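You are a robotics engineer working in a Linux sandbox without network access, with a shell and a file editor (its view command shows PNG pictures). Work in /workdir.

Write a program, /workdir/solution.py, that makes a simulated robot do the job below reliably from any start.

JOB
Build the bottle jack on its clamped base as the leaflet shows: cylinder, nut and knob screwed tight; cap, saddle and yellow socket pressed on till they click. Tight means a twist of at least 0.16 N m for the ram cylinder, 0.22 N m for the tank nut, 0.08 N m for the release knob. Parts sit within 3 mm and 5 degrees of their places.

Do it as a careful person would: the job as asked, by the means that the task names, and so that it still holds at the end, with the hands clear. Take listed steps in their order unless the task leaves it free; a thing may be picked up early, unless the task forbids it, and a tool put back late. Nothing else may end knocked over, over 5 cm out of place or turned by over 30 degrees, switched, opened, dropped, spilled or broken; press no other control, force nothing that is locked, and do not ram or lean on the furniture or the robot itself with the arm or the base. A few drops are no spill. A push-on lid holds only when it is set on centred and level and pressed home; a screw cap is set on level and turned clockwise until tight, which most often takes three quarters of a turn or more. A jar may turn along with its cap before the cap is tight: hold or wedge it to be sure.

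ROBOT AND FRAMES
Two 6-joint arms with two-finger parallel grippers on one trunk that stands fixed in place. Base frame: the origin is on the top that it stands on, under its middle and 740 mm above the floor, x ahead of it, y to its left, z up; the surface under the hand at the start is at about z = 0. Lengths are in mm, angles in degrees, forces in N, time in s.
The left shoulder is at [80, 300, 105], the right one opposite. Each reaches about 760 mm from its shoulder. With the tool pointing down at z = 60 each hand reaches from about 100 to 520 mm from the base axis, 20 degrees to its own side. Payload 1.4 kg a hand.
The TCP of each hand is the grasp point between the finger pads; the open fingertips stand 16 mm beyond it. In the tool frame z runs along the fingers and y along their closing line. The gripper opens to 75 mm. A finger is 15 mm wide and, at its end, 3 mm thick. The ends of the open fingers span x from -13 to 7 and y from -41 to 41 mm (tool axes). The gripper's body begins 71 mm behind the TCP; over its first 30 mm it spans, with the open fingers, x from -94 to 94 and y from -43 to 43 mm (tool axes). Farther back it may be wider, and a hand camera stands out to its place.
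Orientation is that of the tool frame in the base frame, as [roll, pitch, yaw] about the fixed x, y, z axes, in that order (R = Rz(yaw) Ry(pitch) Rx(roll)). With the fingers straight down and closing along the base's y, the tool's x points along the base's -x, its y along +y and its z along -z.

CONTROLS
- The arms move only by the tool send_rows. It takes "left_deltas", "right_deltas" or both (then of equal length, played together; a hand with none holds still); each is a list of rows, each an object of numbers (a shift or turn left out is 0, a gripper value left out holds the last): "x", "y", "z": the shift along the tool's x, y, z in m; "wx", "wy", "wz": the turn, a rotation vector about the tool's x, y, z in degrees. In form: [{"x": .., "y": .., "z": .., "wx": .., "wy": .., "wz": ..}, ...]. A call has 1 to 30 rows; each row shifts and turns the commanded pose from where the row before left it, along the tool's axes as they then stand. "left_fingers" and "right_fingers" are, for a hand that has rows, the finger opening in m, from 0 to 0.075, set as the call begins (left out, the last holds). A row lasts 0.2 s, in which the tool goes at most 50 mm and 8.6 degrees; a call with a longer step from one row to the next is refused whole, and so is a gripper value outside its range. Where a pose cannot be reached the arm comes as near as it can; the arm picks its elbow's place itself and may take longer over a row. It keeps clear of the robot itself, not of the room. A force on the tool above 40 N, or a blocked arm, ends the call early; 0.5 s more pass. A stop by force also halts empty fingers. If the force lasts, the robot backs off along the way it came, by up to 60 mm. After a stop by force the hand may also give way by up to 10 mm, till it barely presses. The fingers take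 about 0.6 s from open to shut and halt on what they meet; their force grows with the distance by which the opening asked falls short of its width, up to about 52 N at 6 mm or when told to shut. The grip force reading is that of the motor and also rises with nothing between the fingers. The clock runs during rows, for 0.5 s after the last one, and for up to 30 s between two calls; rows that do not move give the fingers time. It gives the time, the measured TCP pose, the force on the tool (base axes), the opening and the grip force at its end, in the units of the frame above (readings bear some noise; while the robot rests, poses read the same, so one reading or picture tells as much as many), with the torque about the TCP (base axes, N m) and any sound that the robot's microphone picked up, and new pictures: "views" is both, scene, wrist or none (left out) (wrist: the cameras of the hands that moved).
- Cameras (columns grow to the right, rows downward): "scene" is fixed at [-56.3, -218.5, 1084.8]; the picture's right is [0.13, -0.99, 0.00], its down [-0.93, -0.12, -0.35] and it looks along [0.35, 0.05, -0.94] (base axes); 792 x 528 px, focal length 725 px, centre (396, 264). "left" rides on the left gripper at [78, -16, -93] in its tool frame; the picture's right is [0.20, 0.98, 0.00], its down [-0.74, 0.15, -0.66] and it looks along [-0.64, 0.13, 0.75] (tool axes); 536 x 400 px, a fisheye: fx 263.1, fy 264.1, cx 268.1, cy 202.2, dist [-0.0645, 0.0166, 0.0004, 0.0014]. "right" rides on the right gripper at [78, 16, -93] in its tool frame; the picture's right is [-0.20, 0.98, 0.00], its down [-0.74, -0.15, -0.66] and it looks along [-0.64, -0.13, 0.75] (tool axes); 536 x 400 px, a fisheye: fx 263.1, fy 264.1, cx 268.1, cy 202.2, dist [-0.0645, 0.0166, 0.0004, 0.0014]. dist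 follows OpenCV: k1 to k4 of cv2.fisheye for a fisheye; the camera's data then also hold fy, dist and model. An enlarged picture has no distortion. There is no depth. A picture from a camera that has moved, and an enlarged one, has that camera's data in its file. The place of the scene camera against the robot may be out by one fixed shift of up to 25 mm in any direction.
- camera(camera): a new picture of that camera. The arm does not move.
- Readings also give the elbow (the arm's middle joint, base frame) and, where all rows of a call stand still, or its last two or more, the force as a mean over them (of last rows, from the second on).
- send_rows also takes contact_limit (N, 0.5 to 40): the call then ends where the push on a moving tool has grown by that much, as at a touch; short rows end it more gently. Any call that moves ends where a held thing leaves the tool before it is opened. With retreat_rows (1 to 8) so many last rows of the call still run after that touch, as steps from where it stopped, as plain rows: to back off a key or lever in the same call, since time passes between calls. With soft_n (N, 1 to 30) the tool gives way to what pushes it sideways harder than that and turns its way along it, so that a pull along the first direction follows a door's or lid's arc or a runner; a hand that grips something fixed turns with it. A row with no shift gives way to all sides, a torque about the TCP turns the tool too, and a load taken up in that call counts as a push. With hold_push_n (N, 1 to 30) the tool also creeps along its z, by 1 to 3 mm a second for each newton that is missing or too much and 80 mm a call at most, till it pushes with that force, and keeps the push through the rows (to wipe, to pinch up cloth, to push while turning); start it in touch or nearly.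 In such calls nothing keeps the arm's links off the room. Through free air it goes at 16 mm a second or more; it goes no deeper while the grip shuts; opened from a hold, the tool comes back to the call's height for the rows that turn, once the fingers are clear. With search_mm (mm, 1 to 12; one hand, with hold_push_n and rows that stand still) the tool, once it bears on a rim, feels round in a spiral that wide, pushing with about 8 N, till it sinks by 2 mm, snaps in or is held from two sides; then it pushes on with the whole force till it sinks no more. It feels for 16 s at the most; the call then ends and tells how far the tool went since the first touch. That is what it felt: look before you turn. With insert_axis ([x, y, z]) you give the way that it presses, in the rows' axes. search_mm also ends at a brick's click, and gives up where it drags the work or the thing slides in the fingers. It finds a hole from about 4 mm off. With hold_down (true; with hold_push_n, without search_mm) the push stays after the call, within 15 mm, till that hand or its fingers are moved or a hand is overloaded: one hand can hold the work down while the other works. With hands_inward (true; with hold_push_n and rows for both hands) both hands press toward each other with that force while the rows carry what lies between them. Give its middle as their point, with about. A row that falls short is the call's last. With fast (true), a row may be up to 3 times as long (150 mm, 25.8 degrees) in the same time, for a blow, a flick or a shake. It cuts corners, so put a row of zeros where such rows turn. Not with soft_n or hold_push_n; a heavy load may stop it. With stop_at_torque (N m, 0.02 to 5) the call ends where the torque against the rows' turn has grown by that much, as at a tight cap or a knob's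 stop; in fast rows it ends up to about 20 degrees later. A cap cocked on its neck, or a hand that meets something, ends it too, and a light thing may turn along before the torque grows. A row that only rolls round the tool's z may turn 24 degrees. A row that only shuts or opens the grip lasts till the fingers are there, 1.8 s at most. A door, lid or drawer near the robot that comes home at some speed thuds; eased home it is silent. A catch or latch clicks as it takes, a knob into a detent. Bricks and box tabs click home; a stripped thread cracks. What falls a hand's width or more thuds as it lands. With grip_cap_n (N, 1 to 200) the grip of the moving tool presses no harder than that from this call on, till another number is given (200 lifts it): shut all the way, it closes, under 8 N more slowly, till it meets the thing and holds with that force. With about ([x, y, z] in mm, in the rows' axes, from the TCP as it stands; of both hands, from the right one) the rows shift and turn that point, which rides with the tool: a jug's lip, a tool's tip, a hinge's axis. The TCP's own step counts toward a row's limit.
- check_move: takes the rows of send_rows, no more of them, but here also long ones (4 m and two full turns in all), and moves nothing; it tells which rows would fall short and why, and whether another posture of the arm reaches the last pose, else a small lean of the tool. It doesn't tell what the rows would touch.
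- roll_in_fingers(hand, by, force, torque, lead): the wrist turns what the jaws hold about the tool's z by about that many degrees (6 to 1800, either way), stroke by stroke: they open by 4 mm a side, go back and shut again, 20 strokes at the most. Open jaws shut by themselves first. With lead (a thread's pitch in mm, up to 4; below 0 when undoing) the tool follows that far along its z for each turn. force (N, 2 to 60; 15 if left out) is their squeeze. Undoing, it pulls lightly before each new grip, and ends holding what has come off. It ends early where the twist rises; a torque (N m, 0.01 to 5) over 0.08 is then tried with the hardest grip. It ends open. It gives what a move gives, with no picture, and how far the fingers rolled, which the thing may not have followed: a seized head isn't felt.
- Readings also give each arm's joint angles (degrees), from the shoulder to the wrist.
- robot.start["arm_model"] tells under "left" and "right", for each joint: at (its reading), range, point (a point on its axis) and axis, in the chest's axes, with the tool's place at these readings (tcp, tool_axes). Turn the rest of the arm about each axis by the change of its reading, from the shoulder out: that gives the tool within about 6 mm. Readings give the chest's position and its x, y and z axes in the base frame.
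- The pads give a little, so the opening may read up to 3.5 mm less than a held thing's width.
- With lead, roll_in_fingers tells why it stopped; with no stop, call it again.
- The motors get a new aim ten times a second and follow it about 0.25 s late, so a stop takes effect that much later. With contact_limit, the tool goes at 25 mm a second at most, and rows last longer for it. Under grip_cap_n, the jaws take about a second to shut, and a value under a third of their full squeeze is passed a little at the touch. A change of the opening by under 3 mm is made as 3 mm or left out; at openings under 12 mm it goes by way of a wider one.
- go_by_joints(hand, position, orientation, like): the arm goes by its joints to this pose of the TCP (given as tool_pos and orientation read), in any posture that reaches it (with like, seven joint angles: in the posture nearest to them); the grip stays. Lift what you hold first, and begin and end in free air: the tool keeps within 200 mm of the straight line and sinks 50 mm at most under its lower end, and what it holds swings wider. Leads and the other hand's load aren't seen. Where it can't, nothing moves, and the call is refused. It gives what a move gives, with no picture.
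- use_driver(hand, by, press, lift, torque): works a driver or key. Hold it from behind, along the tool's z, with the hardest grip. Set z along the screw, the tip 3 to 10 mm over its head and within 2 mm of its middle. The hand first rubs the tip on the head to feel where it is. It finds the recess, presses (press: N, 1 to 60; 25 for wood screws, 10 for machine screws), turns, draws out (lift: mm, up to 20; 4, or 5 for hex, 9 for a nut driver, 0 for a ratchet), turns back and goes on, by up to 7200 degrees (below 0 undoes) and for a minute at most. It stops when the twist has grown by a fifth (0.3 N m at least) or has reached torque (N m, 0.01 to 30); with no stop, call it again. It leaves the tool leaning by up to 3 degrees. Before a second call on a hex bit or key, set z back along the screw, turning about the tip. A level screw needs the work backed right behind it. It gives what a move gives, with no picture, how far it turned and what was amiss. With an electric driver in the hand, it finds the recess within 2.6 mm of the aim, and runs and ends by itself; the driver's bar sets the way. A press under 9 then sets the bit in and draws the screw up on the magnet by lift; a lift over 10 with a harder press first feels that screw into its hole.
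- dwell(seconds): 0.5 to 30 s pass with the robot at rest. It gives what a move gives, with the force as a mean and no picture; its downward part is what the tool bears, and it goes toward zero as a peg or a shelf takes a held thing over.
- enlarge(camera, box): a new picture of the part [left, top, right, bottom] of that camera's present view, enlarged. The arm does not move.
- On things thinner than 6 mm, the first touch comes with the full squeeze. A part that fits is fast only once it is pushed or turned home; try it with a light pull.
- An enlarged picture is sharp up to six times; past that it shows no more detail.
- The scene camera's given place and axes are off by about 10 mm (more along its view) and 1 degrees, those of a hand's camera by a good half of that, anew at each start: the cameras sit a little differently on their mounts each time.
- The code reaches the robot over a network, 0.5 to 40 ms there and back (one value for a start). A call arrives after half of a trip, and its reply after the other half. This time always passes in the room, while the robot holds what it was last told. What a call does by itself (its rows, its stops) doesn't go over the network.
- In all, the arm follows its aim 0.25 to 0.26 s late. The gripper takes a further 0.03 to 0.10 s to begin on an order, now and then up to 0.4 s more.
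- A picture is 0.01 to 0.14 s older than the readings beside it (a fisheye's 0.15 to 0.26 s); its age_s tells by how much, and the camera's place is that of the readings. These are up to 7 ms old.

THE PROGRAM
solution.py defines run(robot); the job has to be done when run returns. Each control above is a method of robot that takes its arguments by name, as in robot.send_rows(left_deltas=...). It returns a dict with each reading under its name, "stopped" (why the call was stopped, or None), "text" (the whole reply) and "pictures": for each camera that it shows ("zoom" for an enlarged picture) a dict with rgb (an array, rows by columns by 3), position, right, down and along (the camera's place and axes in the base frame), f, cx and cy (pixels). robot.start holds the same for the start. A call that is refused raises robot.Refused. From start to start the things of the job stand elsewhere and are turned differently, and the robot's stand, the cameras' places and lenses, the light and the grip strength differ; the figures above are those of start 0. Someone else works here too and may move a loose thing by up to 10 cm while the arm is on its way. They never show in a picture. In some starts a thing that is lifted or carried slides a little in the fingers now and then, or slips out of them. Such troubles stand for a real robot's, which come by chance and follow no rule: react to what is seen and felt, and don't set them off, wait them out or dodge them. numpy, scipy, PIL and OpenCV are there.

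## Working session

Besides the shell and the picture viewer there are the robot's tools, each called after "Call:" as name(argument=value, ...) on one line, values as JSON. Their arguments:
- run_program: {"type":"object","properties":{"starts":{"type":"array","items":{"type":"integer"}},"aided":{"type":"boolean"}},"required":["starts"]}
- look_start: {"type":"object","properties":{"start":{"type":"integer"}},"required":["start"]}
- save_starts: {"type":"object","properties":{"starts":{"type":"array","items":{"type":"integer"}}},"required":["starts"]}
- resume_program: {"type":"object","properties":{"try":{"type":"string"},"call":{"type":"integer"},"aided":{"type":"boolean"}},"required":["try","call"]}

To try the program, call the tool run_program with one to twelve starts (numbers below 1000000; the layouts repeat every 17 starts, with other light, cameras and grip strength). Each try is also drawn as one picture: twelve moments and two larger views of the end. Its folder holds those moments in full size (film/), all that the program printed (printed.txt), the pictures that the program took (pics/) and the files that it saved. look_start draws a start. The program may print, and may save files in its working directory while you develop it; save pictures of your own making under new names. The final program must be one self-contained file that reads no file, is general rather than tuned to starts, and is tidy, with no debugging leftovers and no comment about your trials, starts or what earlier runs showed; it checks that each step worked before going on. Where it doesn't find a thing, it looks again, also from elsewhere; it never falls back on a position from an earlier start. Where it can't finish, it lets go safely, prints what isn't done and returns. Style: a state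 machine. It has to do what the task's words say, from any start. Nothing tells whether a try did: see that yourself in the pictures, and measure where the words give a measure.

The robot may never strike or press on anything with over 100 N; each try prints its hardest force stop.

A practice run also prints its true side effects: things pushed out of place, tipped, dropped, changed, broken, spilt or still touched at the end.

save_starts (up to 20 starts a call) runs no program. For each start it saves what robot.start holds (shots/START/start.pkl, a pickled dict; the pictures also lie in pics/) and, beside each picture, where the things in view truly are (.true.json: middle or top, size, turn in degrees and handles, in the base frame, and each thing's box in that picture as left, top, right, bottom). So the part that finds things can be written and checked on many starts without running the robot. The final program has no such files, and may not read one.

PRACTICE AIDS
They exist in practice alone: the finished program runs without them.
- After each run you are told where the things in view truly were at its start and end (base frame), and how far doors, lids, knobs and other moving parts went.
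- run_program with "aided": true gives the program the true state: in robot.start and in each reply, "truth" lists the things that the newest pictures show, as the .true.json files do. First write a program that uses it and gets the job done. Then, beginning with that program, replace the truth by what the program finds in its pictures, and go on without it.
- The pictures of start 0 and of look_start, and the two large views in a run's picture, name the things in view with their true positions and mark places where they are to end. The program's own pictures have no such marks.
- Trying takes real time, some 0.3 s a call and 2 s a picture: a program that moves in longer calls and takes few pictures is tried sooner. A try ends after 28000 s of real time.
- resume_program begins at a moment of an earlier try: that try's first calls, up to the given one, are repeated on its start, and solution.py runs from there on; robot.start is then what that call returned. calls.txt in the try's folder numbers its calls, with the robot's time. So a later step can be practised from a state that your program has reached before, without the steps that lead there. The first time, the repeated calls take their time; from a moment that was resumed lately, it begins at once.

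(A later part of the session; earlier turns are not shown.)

```bash
cd /workdir; wc -l src/*; cat src/h_cell.py
```

```text
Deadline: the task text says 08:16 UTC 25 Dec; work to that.
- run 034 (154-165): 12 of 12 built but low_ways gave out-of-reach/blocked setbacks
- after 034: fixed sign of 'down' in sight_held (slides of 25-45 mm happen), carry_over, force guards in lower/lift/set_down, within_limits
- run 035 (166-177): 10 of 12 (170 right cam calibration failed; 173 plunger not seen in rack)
     7 src/0_doc.py
   100 src/a_geom.py
   180 src/b_shape.py
   292 src/c_pic.py
    89 src/d_kin.py
   100 src/e_models.py
   149 src/f_rig.py
   385 src/g_arm.py
   302 src/h_cell.py
   312 src/h_find.py
   303 src/i_plan.py
   279 src/k_work.py
   214 src/l_job.py
     3 src/z_run.py
  2715 total
# ---------------------------------------------------------------------------
# The work cell: robot, cameras and what is known of the things
# ---------------------------------------------------------------------------

WALL = Shape(Hull(box(-1500, 1500, 385, 600, 0, 1500).corners, [(0, 1), (2, 6)]))
LEAFLET_ROOM = Shape(prism([(90, 0), (600, 0), (600, 270), (235, 270)], -1500, 1500, frame=pose(R=Z_TO_X)))
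PIXELS_PER_MM = 6.0
FREE_VIEW = unit((0, -0.36, 1))
FOOT_PLATES = Shape(*(box(x - 38, x + 38, y - 102, y + 102, 0, 3) for x, y, _ in ARM_FOOT.values()))
JACK_FRAME = np.array([(-75, -45, 0), (-75, -25, 25), (-45, 55, 0), (118, 55, 0), (148, -25, 25), (148, -45, 0),
                       (118, -65, 0), (-45, -65, 0), (92, 28, 90)])
KINDRED = ({"black", "steel", "white", "pale"}, {"tan", "pale"})


def resting(across, yaw=3.0):
    """How far a thing that rests on the table may be off."""
    return spreads(across, across, 0.3, 0.2, 0.2, yaw)


def pinned_by_ring(picture, guess, cov):
    """A guess at the ram's pose and its doubt, narrowed down by the blue ring at its foot; None if that is not seen."""
    _, _, patches, middles = cv2.connectedComponentsWithStats((picture.colours["blue"] > 0.5).astype(np.uint8))
    spokes, T = np.array([spin(angle)[:3, 0] for angle in range(0, 360, 6)]), guess
    for _ in range(3):
        X = apply(T, 12 * spokes + 4 * EZ)
        facing = np.maximum(-(spokes @ T[:3, :3].T * unit(X)).sum(1), 1e-6)
        middle = np.average(X, 0, facing ** 2)
        scale = picture.f / middle[2]
        area = facing.mean() * math.pi * 24 * 5.7 * scale ** 2 / unit(middle)[2]
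        g = scale * np.c_[np.eye(2), -middle[:2] / middle[2]]
        J = np.c_[g, np.radians(np.cross(middle - T[:3, 3], g))]
        offs = middles[1:][np.abs(np.log(patches[1:, 4] / area)) < 0.45] - picture.project(middle)
        off = min(offs, key=norm, default=None)
        log("ring", patches[1:, 4] / area, off)  # dev
        if off is None or norm(off) > 45 * scale:
            return None
        gain = cov @ J.T @ np.linalg.inv(J @ cov @ J.T + (0.3 * scale) ** 2 * np.eye(2))
        T = twisted(guess, gain @ (off + J @ twist_between(guess, T)))
    return [T], cov - gain @ J @ cov


class Cell:
    def __init__(self, robot):
        self.robot, self.reply = robot, robot.start
        self.lenses = robot.start["pictures"]
        mounts = {hand: inv(reading_pose(self.reply, hand)) @ camera_pose(self.lenses[hand]) for hand in HANDS}
        self.rig = Rig(dict(mounts, scene=camera_pose(self.lenses["scene"])))
        self.arms = {hand: Arm(self, hand) for hand in HANDS}
        self.things, self.built, self.clicked = {}, [], False
        self.absent, self.tried, self.scene_share = set(), [], 0.0
        self.chance = np.random.default_rng(0)

    def call(self, control, **arguments):
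        try:
            self.reply = getattr(self.robot, control)(**arguments)
        except self.robot.Refused as why:
            raise Setback(f"the robot refused a move ({why})") from None
        for arm in self.arms.values():
            arm.note_reply()
        for sound in re.findall(r"snap|click|pop", " ".join(re.findall(r"heard:.*", self.reply["text"]))):
            self.clicked = sound != "pop"
        trace(self, control, arguments)  # dev
        return self.reply

    def missing(self):
        """The things that are still to be looked for."""
        accounted = {*self.things, *self.absent, *(arm.held for arm in self.arms.values())}
        return [name for name in COLOURS if name not in accounted]

    def unknown_height(self):
        """The height up to which things may stand that have not been found."""
        return max([0] + [SHAPES[name].high[2] for name in self.missing() if name not in self.obstacles()])

    def obstacles(self):
        """Shape, pose and extra berth of all that the arms must keep off."""
        known = {name: (SHAPES[name], T, 8 if name == "leaflet" else 0) for name, T in self.things.items()}
        if "jack" in self.things:
            known["wall"] = WALL, self.things["jack"], 0
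            known.setdefault("leaflet", (LEAFLET_ROOM, self.things["jack"], 0))
        return known

    # -- pictures ------------------------------------------------------------

    def stance(self, camera):
        return self.arms[camera].stance() if camera in HANDS else None

    def pixels(self, camera, X):
        """Where points of the camera's frame lie in its plain picture."""
        lens = self.lenses[camera]
        xy = X[:, :2] / np.maximum(X[:, 2:], 1.0)
        if lens.get("model") == "fisheye":
            r = np.linalg.norm(xy, axis=1, keepdims=True) + 1e-9
            angle = np.arctan(r)
            xy = xy / r * angle * np.polyval(np.r_[lens["dist"][::-1], 1], angle ** 2)
        return xy * (lens["f"], lens.get("fy", lens["f"])) + (lens["cx"], lens["cy"])

    def shoot(self, camera, points=None):
        """An enlarged picture that takes in these points of the base frame, or the camera's free view."""
        size = np.array(self.lenses[camera]["rgb"].shape[1::-1])
        sharpest = math.inf
        if points is not None:
            X = apply(inv(self.rig.camera(self.stance(camera))), points)
            uv, sharpest = np.clip(self.pixels(camera, X), 0, size), PIXELS_PER_MM * max(X[:, 2].mean(), 50)
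            middle, half = (uv.min(0) + uv.max(0)) / 2, np.maximum(np.ptp(uv, axis=0) / 2, size[1] / 13)
            frame = np.r_[np.maximum(middle - half, 0), np.minimum(middle + half, size)]
        else:
            frame = np.tile(size, 2) * ((0.2, 0.08, 0.8, 0.62) if camera in HANDS else (0, 0, 1, 1))
        picture = Picture(self.robot.enlarge(camera=camera, box=[int(v) for v in frame])["pictures"]["zoom"], sharpest)
        picture.camera, picture.stance = camera, None
        picture.robot = np.vstack([MAST] + [link_spheres(hand, arm.q)[0, :12] if hand == camera else arm.body()
                                            for hand, arm in self.arms.items()])
        if camera in HANDS:
            arm = self.arms[camera]
            q = joints_for(camera, picture.told @ inv(self.rig.mounts[camera]))
            picture.stance = Stance(camera, q, arm.play, arm.load)
        return picture

    def cover(self, picture, ignore=()):
        """A test for which points of a picture's frame lie behind the robot or known things."""
        to_camera = inv(self.rig.camera(picture.stance))
        covers = [(SHAPES[name], inv(to_camera @ T), -0.3) for name, T in self.things.items() if name not in ignore]
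        spheres = picture.robot[:0] if "robot" in ignore else picture.robot
        if "robot" not in ignore:
            covers.append((FOOT_PLATES, inv(to_camera), 0))
        if picture.camera in HANDS and "robot" not in ignore:
            arm, mount = self.arms[picture.camera], self.rig.mount(picture.camera)
            covers.append((hand_shape(round(arm.value("gripper_width"))), mount, 0.5))
            if arm.held is not None and arm.held not in ignore:
                covers.append((SHAPES[arm.held], inv(arm.grip) @ mount, 0.6))
        centres, radii = apply(to_camera, spheres[:, :3]), spheres[:, 3]
        in_view = picture.contains(picture.project(centres), -2 * picture.f * (radii / np.maximum(centres[:, 2], 1))[:, None])
        centres, radii = centres[in_view], radii[in_view]

        def hidden(X):
            along = np.clip(unit(X) @ centres.T, 0, None)
            hit = (((centres ** 2).sum(1) - along ** 2 < radii ** 2) & (along < np.linalg.norm(X, axis=1)[:, None])).any(1)
            for shape, back, margin in covers:
                Y, eye = apply(back, X), back[:3, 3]
                near = np.linalg.norm(np.cross(unit(Y - eye), shape.middle - eye), axis=1) < shape.radius + 2
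                if near.any():
                    hit[near] |= shape.hides(Y[near], eye, margin)
            return hit

        return hidden

    def viewpoints(self, arm, target, distances, slants):
        """Tool poses, clear of everything, from which the hand's camera sees a point beside its fingers."""
        looks = np.array([rot(EZ * turn) @ rot(EY * (180 - slant)) @ rot(EZ * roll) @ swing(FREE_VIEW, EZ)
                          for slant in slants for turn in range(0, 360, 30) for roll in range(0, 360, 30)])
        T = np.tile(np.eye(4), (len(distances), len(looks), 1, 1))
        T[..., :3, :3] = looks
        T[..., :3, 3] = target - np.array(distances)[:, None, None] * (looks @ FREE_VIEW)
        T = T.reshape(-1, 4, 4) @ inv(self.rig.mount(arm.hand))
        T = T[arm.margin(T) > 4]
        return T[arm.clearance(T, arm.spheres(), parked=True) > 30] if len(T) else T

    def go_to_first(self, arm, poses):
        """Take a hand to the first of these poses that it has a clear way to."""
        if len(poses):
            arm.other().park()
        for T in poses[:5]:
            path = arm.route(T)
            if path is not None:
                arm.follow(path)
                return True
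        return False

    def look_at(self, target, distances, slants, name=None, shun=()):
        """Bring a hand's camera to where it has a point in plain view, away from shunned places; gives the hand."""
        options = []
        for arm in self.arms.values():
            poses = self.viewpoints(arm, target, distances, slants)
            if not len(poses):
                continue
            eyes = (poses @ self.rig.mount(arm.hand))[:, :3, 3]
            costs = (np.abs(arm.joints(poses) - arm.q).max(1) / 200 + np.linalg.norm(eyes - target, axis=1) / 150
                     + abs(norm(target - ARM_FOOT[arm.hand]) - 350) / 150 - unit(eyes - target)[:, 2])
            spots = target + np.vstack([np.eye(3), -np.eye(3)[:2]]) * (0.6 * SHAPES[name].radius if name else 5)
            X, E = np.repeat(spots, len(eyes), 0), np.tile(eyes, (len(spots), 1))
            for other, T in self.things.items():
                if other != name:
                    costs += SHAPES[other].hides(apply(inv(T), X), apply(inv(T), E), 0).reshape(len(spots), -1).sum(0)
            for place in shun:
                costs += 3 * ramp(unit(eyes - target) @ unit(place - target), 0.6, 1)
            options.append((costs.min(), arm, poses[np.argsort(costs)]))
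        for _, arm, poses in sorted(options, key=lambda option: option[0]):
            if self.go_to_first(arm, poses):
                return arm.hand
        return "scene"

    def eye(self, camera):
        return self.rig.camera(self.stance(camera))[:3, 3]

    def fit(self, picture, name, T, cov):
        """An unrefined fit of a thing that should be at T."""
        eye = self.rig.camera(picture.stance)
        guess, doubt = self.rig.expect_thing(picture.stance, T)
        return self.fit_in_view(picture, name, guess, 2 * doubt + both(eye).T @ cov @ both(eye))

    def fit_in_view(self, picture, name, guess, cov):
        colour = COLOURS[name]
        unlike = [other for other, its in dict(COLOURS, robot="black").items()
                  if its != colour and "any" not in (its, colour) and not any({its, colour} <= kin for kin in KINDRED)]
        return Fit(picture, SHAPES[name], guess, cov, self.cover(picture, [name]), colour, self.cover(picture, [name] + unlike))

    def place(self, fit):
        """A fitted pose in the base frame."""
        return self.rig.camera(fit.picture.stance) @ fit.T

    def sight(self, camera, name, T, cov):
        """A thing's pose as one camera sees it, given where it should be; None if it is not there."""
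        shape = SHAPES[name]
        spare = 3 + 2.5 * np.sqrt(cov.diagonal()[:3])
        picture = self.shoot(camera, apply(T, shape.corners) + unit((shape.corners - shape.middle) @ T[:3, :3].T) * spare)
        fit = self.fit(picture, name, T, cov)
        turns = (0, -12, 12, -24, 24) if name == "nut" and cov[5, 5] > 100 else (0,)
        fit.search([fit.guess @ spin(turn) for turn in turns], 2 + len(turns))
        log("sight", camera, name, fit.score, fit.fill, fit.share, twist_between(T, self.place(fit)), fit.tint)  # dev
        keep(picture, name, fit)  # dev
        return self.place(fit) if fit.good() else None

    def sight_held(self, arm, slide):
        """Measure how a hand holds its part, which may have slid between the pads by about so many mm, and pivoted.

        Gives a score and the grip; where the fit is poor, 0 and the grip on record.
        """
        shape, mount, pivot = SHAPES[arm.held], self.rig.mount(arm.hand), min(slide, 8)
        corners = apply(arm.tool() @ arm.grip, shape.corners + unit(shape.corners - shape.middle) * (2 + 1.5 * pivot))
        picture = self.shoot(arm.hand, np.vstack([corners, corners - 2 * slide * EZ]))
        lever = both(mount).T @ twist_columns(np.eye(3), 4 * EZ, arm.grip[:3, 3])
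        creep, down = 0.1 + min(slide, 5) * (0.1 if shape.glossy else 0.5), np.r_[arm.tool()[2, :3] * (-1, 0, -1), 0, 0, 0]
        cov = lever @ (spreads(creep, 0.4, creep, 0.5, pivot, 0.5) + slide ** 2 * np.outer(down, down)) @ lever.T
        variants = [inv(mount) @ pose(4 * EZ + drop * down[:3], rot(EY * a)) @ pose(-4 * EZ) @ arm.grip
                    for drop in np.arange(0, 3 * slide, 5)
                    for a in sorted(range(-3 * int(pivot / 1.2), 3 * int(pivot / 1.2) + 1, 3), key=abs)]
        if arm.held == "ram":
            variants, cov = pinned_by_ring(picture, variants[0], cov) or (variants, cov)
        fit = self.fit_in_view(picture, arm.held, variants[0], cov).search(variants, 3 + len(variants) // 15)
        log("held", arm.held, fit.score, fit.fill, fit.share, twist_between(arm.tool() @ arm.grip, arm.tool() @ mount @ fit.T), fit.tint)  # dev
        keep(picture, arm.held + "_held", fit)  # dev
        return (fit.score, mount @ fit.T) if fit.good() else (0.0, arm.grip)

    # -- calibration ---------------------------------------------------------

    def sight_fingers(self, arm):
        """Measure where the hand's camera sits against its fingers."""
        opening = arm.value("gripper_width")
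        picture = self.shoot(arm.hand, apply(arm.tool(), [(0, side * (opening / 2 + 22), z)
                                                           for side in (1, -1) for z in (28, -25)]))
        guess, cov = self.rig.prior(self.rig.expect_fingers, picture.stance)
        nearer = unit(guess[:3, 3]) * min(6.0, math.sqrt(cov[2, 2]))
        fit = Fit(picture, hand_shape(opening), guess, cov).search([shifted(guess, nearer * k) for k in (0, -1, 1)], 5)
        log("fingers", arm.hand, opening, fit.score, twist_between(guess, fit.T))  # dev
        if fit.score > 0.55:
            self.rig.learn(self.rig.expect_fingers, picture.stance, fit)
        return fit.score > 0.55

    def sight_jack(self, camera):
        """Measure a camera's pose against the jack's base, and learn from it."""
        picture = self.shoot(camera, apply(self.rig.jack(), JACK_FRAME))
        guess, cov = self.rig.prior(self.rig.expect_jack, picture.stance)
        cov = cov + spreads(1, 1, 1, 0.2, 0.2, 0.2)
        sight = unit(guess[:3, 3])
        depth, roll = math.sqrt(sight @ cov[:3, :3] @ sight), math.sqrt(sight @ cov[3:, 3:] @ sight)
        variants = [twisted(guess, np.r_[sight * a, sight * b]) for a in ((0, -12, 12) if depth > 6 else (0,))
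                    for b in ((0, -3.5, 3.5, -7, 7) if roll > 2 else (0,))]
        fit = Fit(picture, SHAPES["jack"], guess, cov, self.cover(picture, ["jack"])).search(variants)
        good = fit.score > 0.5 and fit.share > 0.25
        log("jack", camera, fit.score, fit.share, twist_between(guess, fit.T))  # dev
        keep(picture, "jack", fit)  # dev
        self.scene_share += good * fit.share * (camera == "scene")
        return self.learn_from(fit) if good else None

    def learn_from(self, fit):
        """Add a fit of the jack to the calibration; what is known of the things moves along with the jack."""
        before = self.rig.jack()
        self.rig.learn(self.rig.expect_jack, fit.picture.stance, fit)
        self.things = {name: self.rig.jack() @ inv(before) @ T for name, T in dict(self.things, jack=before).items()}
        return self.place(fit)

    def calibrate(self, arm):
        """Look at the fingers, then at the jack from the postures that tell most about the arm's errors."""
        def news(T):
            _, J, scatter = self.rig.expect_jack(Stance(arm.hand, arm.joints(T)))
            return np.linalg.slogdet(J @ self.rig.cov @ J.T + 3 * scatter)[1] - np.linalg.slogdet(scatter)[1]

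        openings, sightings = [25, 75], 0
        for _ in range(12):
            poses = self.viewpoints(arm, apply(self.rig.jack(), (36, 0, 20)), (280, 350, 430, 520), (15, 32, 48, 60))
            poses = sorted(self.chance.permutation(poses)[:12], key=news, reverse=True)
            if not self.go_to_first(arm, poses):
                continue
            if openings and arm.jaws(openings[0]) and self.sight_fingers(arm):
                openings.pop(0)
            sightings += self.sight_jack(arm.hand) is not None
            if self.scene_share < 0.8:
                self.sight_jack("scene")
            if sightings >= 5 and not openings:
                break
        return sightings >= 2
```

```bash
cd /workdir; cat src/h_find.py
```

```text
# ---------------------------------------------------------------------------
# Finding things: by colour and silhouette first, then by their edges
# ---------------------------------------------------------------------------

def in_reach(points):
    points = np.atleast_2d(points)
    return (cdist(points[:, :2], [foot[:2] for foot in ARM_FOOT.values()]).min(1) < 760) & (points[:, 0] > -120)


def around(middle, radius):
    return middle + radius * unit(list(itertools.product((-1, 0, 1), repeat=3)))


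def on_level(eye, toward, height):
    """Where the sight line from an eye toward a point comes down to a height."""
    return eye + (toward - eye) * (height - eye[2]) / min(toward[2] - eye[2], -1e-6)


def levelled(name, T, eye):
    """The nearest pose, along the sight line, in which a thing can rest on the table or on its holder."""
    ways = [laid(name, tilt, 0) for tilt in (0, *TILTS.get(name, ()))] + ([pose(HOLDERS[name][1])] if name in HOLDERS else [])
    U = min(ways, key=lambda U: angle_between(T[2, :3], U[2, :3]) + abs(T[2, 3] - U[2, 3]) / 100)
    return pose(on_level(eye, T[:3, 3], U[2, 3]), swing(T[:3, :3] @ U[2, :3], EZ) @ T[:3, :3])


def is_level(name, T):
    off = twist_between(T, levelled(name, T, T[:3, 3] + FAR * EZ))
    return abs(off[2]) < 4 and norm(off[3:]) < 3


def differ(name, A, B):
    """Whether two poses of a thing can be told apart."""
    middle = SHAPES[name].middle
    turn = norm(twist_between(A, B)[3:]) if name == "socket" else angle_between(A[:3, 2], B[:3, 2])
    return norm(apply(A, middle) - apply(B, middle)) > 5 or 15 < turn < (165 if name in EITHER_WAY else 360)


def bore_shown(name, fit):
    """How clearly the fit of a cup-shaped part shows the bore in its foot, or none in its top."""
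    if name not in BLIND_BORES:
        return 0.0
    picture, (radius, _, height), bore = fit.picture, fit.shape.high, BLIND_BORES[name]
    facing = unit(inv(fit.T)[:3, 3] - fit.shape.middle)[2]
    spokes = np.array([spin(angle)[:3, 0] for angle in range(0, 360, 8)])
    reach, rims = math.ceil((radius - bore) / 8 * fit.extent / fit.shape.radius), []
    for r in (bore, (bore + radius) / 2):
        X = apply(fit.T, r * spokes + height * (facing > 0) * EZ)
        normals = picture.edge_normals(X, np.cross(EZ, spokes) @ fit.T[:3, :3].T)
        rims.append(picture.edge_profiles(picture.project(X), normals, reach)[0].max(1).mean())
    return (0.2 - rims[0] + rims[1]) * np.sign(facing) * ramp(abs(facing), 0.2, 0.55) * ramp(fit.score, 0.35, 0.55)


TABLE_GRID = np.array([(x, y, 10.0) for x in range(-100, 830, 40) for y in range(-1040, 1041, 40)])
TABLE_GRID = TABLE_GRID[in_reach(TABLE_GRID)]


class Finder:
    def __init__(self, cell):
        self.cell = cell
        self.empty_holders = collections.Counter()
        self.hints, self.last_seen, self.refuted = {}, {}, []

    def is_refuted(self, name, T):
        """Whether a closer look has already shown that a thing is not at this place."""
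        return any(other == name and norm(apply(T, SHAPES[name].middle) - middle) < 20 for other, middle in self.refuted)

    def uncovered(self, picture):
        """The pixels that show neither the robot nor a known thing."""
        uv = np.stack(np.meshgrid(*[np.arange(2, n, 4) for n in picture.size]), -1)
        covered = self.cell.cover(picture)(FAR * picture.ray(uv).reshape(-1, 3)).reshape(uv.shape[:2])
        return cv2.resize(cv2.dilate(covered.astype(np.uint8), np.ones((3, 3))), tuple(picture.size)) == 0

    def seeds(self, picture, name, free):
        """The middles of patches on the table that have a thing's colour and about its size."""
        shape, eye = SHAPES[name], self.cell.rig.camera(picture.stance)
        mask, middles = (picture.colours[COLOURS[name]] > 0.5) & free, []
        for u, v, w, h, area in cv2.connectedComponentsWithStats(mask.astype(np.uint8))[2][1:]:
            if area < 16 or picture.colours["green"][max(v - 4, 0):v + h + 4, max(u - 4, 0):u + w + 4].mean() < 0.1:
                continue
            middle = on_level(eye[:3, 3], apply(eye, picture.ray((u + w / 2, v + h / 2))), shape.middle[2])
            extent = picture.f * shape.radius / max(apply(inv(eye), middle)[2], 30)
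            if in_reach(middle)[0] and 0.4 < math.hypot(w, h) / extent < 5 and area > 0.07 * extent ** 2:
                middles.append(middle)
        return middles[:12]

    def silhouettes(self, picture, name, middle, doubt):
        """The poses of a thing near a point, each with how well its silhouette fits; the best first."""
        cell, shape = self.cell, SHAPES[name]
        eye = cell.rig.camera(picture.stance)
        poses = [shifted(T, on_level(eye[:3, 3], middle, apply(T, shape.middle)[2]) * (1, 1, 0)) for T in rest_poses(name)]
        fit = cell.fit(picture, name, poses[0], resting(doubt, 0.2))
        return [(score, levelled(name, eye @ T, eye[:3, 3])) for score, T in fit.colour_starts([inv(eye) @ T for T in poses])]

    def examine(self, camera, name, middle, doubt):
        """An enlarged picture, and fits of the ways in which a thing may rest near a point; the best first."""
        cell, shape, fits = self.cell, SHAPES[name], []
        picture = cell.shoot(camera, around(middle, 1.1 * shape.radius + 2 * doubt))
        starts, tried, eye = self.silhouettes(picture, name, middle, doubt), [], cell.rig.camera(picture.stance)
        starts = [T for score, T in starts if score > max(starts[0][0] - 0.2, 0.25)]
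        if starts[4:]:
            by_edges = cell.fit(picture, name, starts[0], resting(2, 0.2)).edge_starts([inv(eye) @ T for T in starts], 2)
            starts[1:1] = [eye @ T for _, T in by_edges]
        for T in starts:
            if len(tried) < 5 and all(norm(twist_between(T, U)[3:]) > 20 for U in tried):
                tried.append(T)
                fits.append(cell.fit(picture, name, T, resting(2 + shape.radius / 15, 8)).search(count=1))
        fits.sort(key=lambda fit: -fit.merit() - 0.06 * (cell.place(fit)[2, 2] > 0.9))
        for fit in fits[:1]:  # dev
            log("examine", camera, name, cell.place(fit)[:3, 3], [(round(f.score, 2), round(f.fill, 2), round(f.share, 2), round(angle_between(cell.place(f)[:3, 2], EZ))) for f in fits])  # dev
            keep(picture, name + "_x", fit)  # dev
        return picture, fits

    @staticmethod
    def convincing(name, fit):
        needed = {"jack": 1.0, "ram": 0.95, "plunger": 0.95, "cylinder": 1.0}.get(name, 1.15)
        sharp = fit.good() if name in (*PARTS, "jack") else fit.score > 0.54
        return sharp and fit.share > (0.8 if name in PARTS else 0.5) and fit.score + fit.fill > needed

    def scan(self, picture, names):
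        """Put on record those of these things that a picture shows."""
        cell, free = self.cell, self.uncovered(picture)
        for name in names:
            if name == "leaflet":
                self.find_leaflet(picture, free)
            elif not self.find_on_holder(picture, name) and (name not in HOLDERS or self.empty_holders[name] > 1):
                self.find_on_table(picture, name, free)
            if name in cell.things:
                log("found", name, cell.things[name][:3, 3], heading(cell.things[name][:3, 0]))  # dev
                free = self.uncovered(picture)

    def find_leaflet(self, picture, free):
        """Try the leaflet's rim at every place between jack and wall; no table may show within it."""
        cell, shape, jack, options = self.cell, SHAPES["leaflet"], self.cell.rig.jack(), []
        view, rim = inv(cell.rig.camera(picture.stance)) @ jack, shape.rows[::7]
        places = np.array([(x, y, 0) for x in range(-520, 521, 8) for y in range(140, 340, 8)])
        shrink = int(np.clip(6 * picture.f / norm(apply(view, (0, 240, 130))), 2, 8))
        maps, table = picture.direction_maps(shrink), picture.colours["green"] * free
        for turn in range(-15, 16, 3):
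            X, inner = (apply(view, apply(spin(turn), points) + places[:, None])
                        for points in (rim[:, :3], 0.9 * rim[:, :3] + 0.1 * rim[:, :3].mean(0)))
            seen = picture.contains(picture.project(X), 9)
            uv, within = (np.clip(picture.project(Y), 0, picture.size - 10).astype(int) for Y in (X, inner))
            seen &= free[uv[..., 1], uv[..., 0]]
            support = maps[picture.map_cells(uv, picture.edge_normals(X, rim[:, 3:6] @ (view @ spin(turn))[:3, :3].T), shrink)]
            scores = (seen * (support - 0.04 - 0.5 * table[within[..., 1], within[..., 0]])).mean(1)
            options.append((scores.max(), jack @ pose(places[scores.argmax()]) @ spin(turn)))
        fits = [cell.fit(picture, "leaflet", T, resting(8, 2)).refine((8, 6, 4, 2.5, 1.5, 1))
                for _, T in sorted(options, key=lambda option: -option[0])[:4]]
        best = max(fits, key=lambda fit: fit.score * fit.share)
        log("leaflet", best.score, best.share, max(o[0] for o in options), cell.place(best)[:3, 3])  # dev
        keep(picture, "leaflet", best)  # dev
        if best.score > 0.6 and best.share > (0.18 if best.score > 0.85 else 0.5):
            T = cell.place(best)
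            cell.things["leaflet"] = pose(on_level(cell.eye(picture.camera), T[:3, 3], 0)) @ spin(heading(T[:3, 0]))

    def find_on_holder(self, picture, name):
        cell, (holder, place) = self.cell, HOLDERS.get(name, (None, None))
        if holder not in cell.things:
            return False
        T = cell.things[holder] @ pose(place)
        fit = cell.fit(picture, name, T, resting(3))
        fit.samples(fit.guess)
        if fit.share < 0.5 or self.is_refuted(name, T):
            return False
        seen = cell.sight(picture.camera, name, T, resting(3))
        if seen is None:
            self.empty_holders[name] += 1
        else:
            cell.things[name] = pose(on_level(cell.eye(picture.camera), seen[:3, 3], T[2, 3]), T[:3, :3])
        return seen is not None

    def find_on_table(self, picture, name, free):
        cell, shape = self.cell, SHAPES[name]
        options = [self.silhouettes(picture, name, seed, shape.radius / 3)[0] for seed in self.seeds(picture, name, free)]
        options = [(score, T) for score, T in options if not self.is_refuted(name, T)]
        least = 0.4 if COLOURS[name] == "steel" else 0.5
        for score, T in sorted(options, key=lambda option: -option[0])[:2]:
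            if score < least:
                break
            _, fits = self.examine(picture.camera, name, apply(T, shape.middle), 2 + shape.radius / 10)
            if not fits or not in_reach(cell.place(fits[0])[:3, 3])[0]:
                continue
            T, worth = levelled(name, cell.place(fits[0]), cell.eye(picture.camera)), fits[0].score + fits[0].fill
            if not self.convincing(name, fits[0]):
                if worth > self.hints.get(name, [0.78])[0] and name in PARTS:
                    self.hints[name] = worth, T
            else:
                cell.things[name] = T
                if name == "jack":
                    cell.rig.x[:3] = cell.rig.mean[:3] = T[0, 3], T[1, 3], heading(T[:3, 0])
                    cell.learn_from(fits[0])
                return True
        return False

    def sought(self):
        """What to look for; nothing else can be placed before the jack."""
        return self.cell.missing() if "jack" in self.cell.things else ["jack"]

    def search(self, centre, span, looks):
        """Look around a point, with the scene camera and then from place to place, till what is sought is found."""
        cell, eyes, self.hints = self.cell, [], {}
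        wanted = 1 / (1 + (np.linalg.norm(TABLE_GRID - centre, axis=1) / span) ** 4)
        for k in range(looks):
            for shape, T, _ in cell.obstacles().values():
                if shape in (SHAPES["leaflet"], WALL):
                    wanted *= ~shape.hides(apply(inv(T), TABLE_GRID), apply(inv(T), 100 * EZ), 25)
            target = TABLE_GRID[((cdist(TABLE_GRID, TABLE_GRID) < 170) @ wanted * np.sqrt(wanted)).argmax()]
            if k == 0:
                picture = cell.shoot("scene", around(centre, 1.8 * span) * (1, 1, 0.25))
            else:
                camera = cell.look_at(target, (380, 470, 560), (12, 30, 45), shun=eyes[-3:])
                picture = cell.shoot(camera, None if camera in HANDS else around(target, 220))
                eyes.append(cell.eye(camera))
            keep_wide(cell, picture)  # dev
            self.recheck(picture)
            names = self.sought()
            self.empty_holders.update(names * (k > 3))
            self.scan(picture, names)
            X = apply(inv(cell.rig.camera(picture.stance)), TABLE_GRID)
            seen = picture.contains(picture.project(X), 25) & ~cell.cover(picture)(X)
            wanted *= 1 - 0.9 * seen * ramp(picture.f / np.maximum(X[:, 2], 1), 0.3, 0.6)
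            wanted *= 1 - 0.5 * (k > 0) * (np.linalg.norm(TABLE_GRID - target, axis=1) < 170)
            for name in [name for name in self.hints if name not in cell.things and k > 1]:
                cell.things[name] = self.hints.pop(name)[1]
                self.locate(name)
            if all(name in cell.things for name in names):
                return True
        return False

    def strike(self, name):
        """Take a thing off the record, so that it is sought anew."""
        if name in self.cell.things:
            self.last_seen[name] = self.cell.things.pop(name)

    def recheck(self, picture):
        """Strike the loose things that a picture shows to be gone."""
        cell = self.cell
        for name in [name for name in cell.things if name not in ("jack", "leaflet", *HOLDERS, *cell.built)]:
            fit = cell.fit(picture, name, cell.things[name], resting(5))
            fit.samples(fit.guess)
            if fit.share > 0.9 and fit.extent > 6 and fit.in_sight() > 0.9 and fit.colour_starts([fit.guess])[0][0] < 0.2:
                log("gone", name)  # dev
                for gone in [name] + [part for part in HOLDERS if HOLDERS[part][0] == name and part not in cell.built]:
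                    self.strike(gone)

    def judge(self, name, T, pictures):
        """How well a pose explains several pictures, and that pose refined on them."""
        cell, merits = self.cell, []
        level = is_level(name, T)
        for k, picture in enumerate(pictures * (1 if level else 2)):
            turn = 12 if k < len(pictures) else 3
            fit = cell.fit(picture, name, T, resting(2.5, 5) if level else spreads(2, 2, 2, turn, turn, turn)).search(count=1)
            merits.append(fit.merit() + 0.3 * bore_shown(name, fit) if fit.share > 0.15 else 0.5)
            if fit.good() or not level:
                T = levelled(name, cell.place(fit), cell.rig.camera(picture.stance)[:3, 3]) if level else cell.place(fit)
        handicap = 0.0 if level and T[2, 2] > 0.99 else 0.05 if level else 0.1
        in_holder = handicap == 0 and T[2, 3] > 3
        sunken = ramp(apply(T, SHAPES[name].rows[:, :3])[:, 2].min(), -4, -12)
        return np.mean(merits[-len(pictures):]) - handicap + 0.1 * in_holder - 0.3 * sunken, T

    def leaning_poses(self, name, pictures, middles):
        """Poses of any tilt that fit a thing's silhouettes, at the point where its sight lines meet."""
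        cell, shape = self.cell, SHAPES[name]
        eyes = [cell.rig.camera(picture.stance) for picture in pictures]
        across = [np.eye(3) - np.outer(*[unit(middle - eye[:3, 3])] * 2) * 0.999 for eye, middle in zip(eyes, middles)]
        middle = np.linalg.solve(sum(across), sum(A @ m for A, m in zip(across, middles)))
        turns = [rot(EZ * turn) @ rot(EY * tilt) @ rot(EZ * roll) for tilt in range(0, 91 if name in EITHER_WAY else 181, 18)
                 for turn in np.linspace(0, 360, 1 + int(19 * math.sin(math.radians(tilt))), endpoint=False)
                 for roll in {"socket": range(0, 360, 30), "nut": (0, 20, 40)}.get(name, (0,))]
        poses = [pose(middle - R @ shape.heart, R) for R in turns]
        scores = np.zeros(len(poses))
        for picture, eye in zip(pictures, eyes):
            fit = cell.fit(picture, name, poses[0], resting(1))
            scores += [sum(score for score, _ in fit.colour_starts([U]) + 2 * fit.edge_starts([U], 1)) for U in inv(eye) @ poses]
        return [poses[k] for k in np.argsort(-scores)[:10]]

    def locate(self, name):
        """Settle a thing's pose on close views from different sides; False if it is not there."""
        cell, shape = self.cell, SHAPES[name]
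        ranked, pictures, middles, eyes = [(0, cell.things[name])], [], [], []
        for k in range(4):
            middle = apply(ranked[0][1], shape.middle)
            camera = cell.look_at(middle, np.array([170, 230, 300, 400]) + shape.radius, (32, 45, 57), name, eyes)
            if camera == "scene" and any(picture.camera == camera for picture in pictures):
                break
            picture, fits = self.examine(camera, name, middle, 13)
            by_edges = cell.fit(picture, name, ranked[0][1], resting(10))
            if name in HOLDERS and by_edges.search().score > 0.6:
                fits.append(by_edges)
            pictures.append(picture)
            eyes.append(cell.eye(camera))
            middles.append(apply(cell.place(fits[0]), shape.heart) if fits else middle)
            poses = [T for _, T in ranked[:5]] + [cell.place(fit) for fit in fits]
            ranked = sorted((self.judge(name, T, pictures) for T in poses), key=lambda r: -r[0])
            if k > 0 and fits and ranked[0][0] < (0.75 if name in HOLDERS else 1.0):
                ranked += [self.judge(name, T, pictures) for T in self.leaning_poses(name, pictures[-2:], middles[-2:])]
                ranked.sort(key=lambda r: -r[0])
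            ranked = [r for i, r in enumerate(ranked) if all(differ(name, r[1], T) for _, T in ranked[:i])]
            log("locate", name, camera, [(round(float(m), 2), T[:3, 3].round().tolist(), round(angle_between(T[:3, 2], EZ))) for m, T in ranked[:4]])  # dev
            keep(picture, name + "_loc", cell.fit(picture, name, ranked[0][1], resting(1)))  # dev
            lead = ranked[0][0] - (ranked[1][0] if ranked[1:] else 0)
            if k > 0 and (ranked[0][0] < 0.35 or ranked[0][0] > 0.6 and lead > 0.045):
                break
        self.strike(name)
        if ranked[0][0] > 0.55:
            cell.things[name] = ranked[0][1]
        else:
            self.refuted.append((name, apply(self.last_seen[name], shape.middle)))
            self.empty_holders[name] += 2
        return name in cell.things
```

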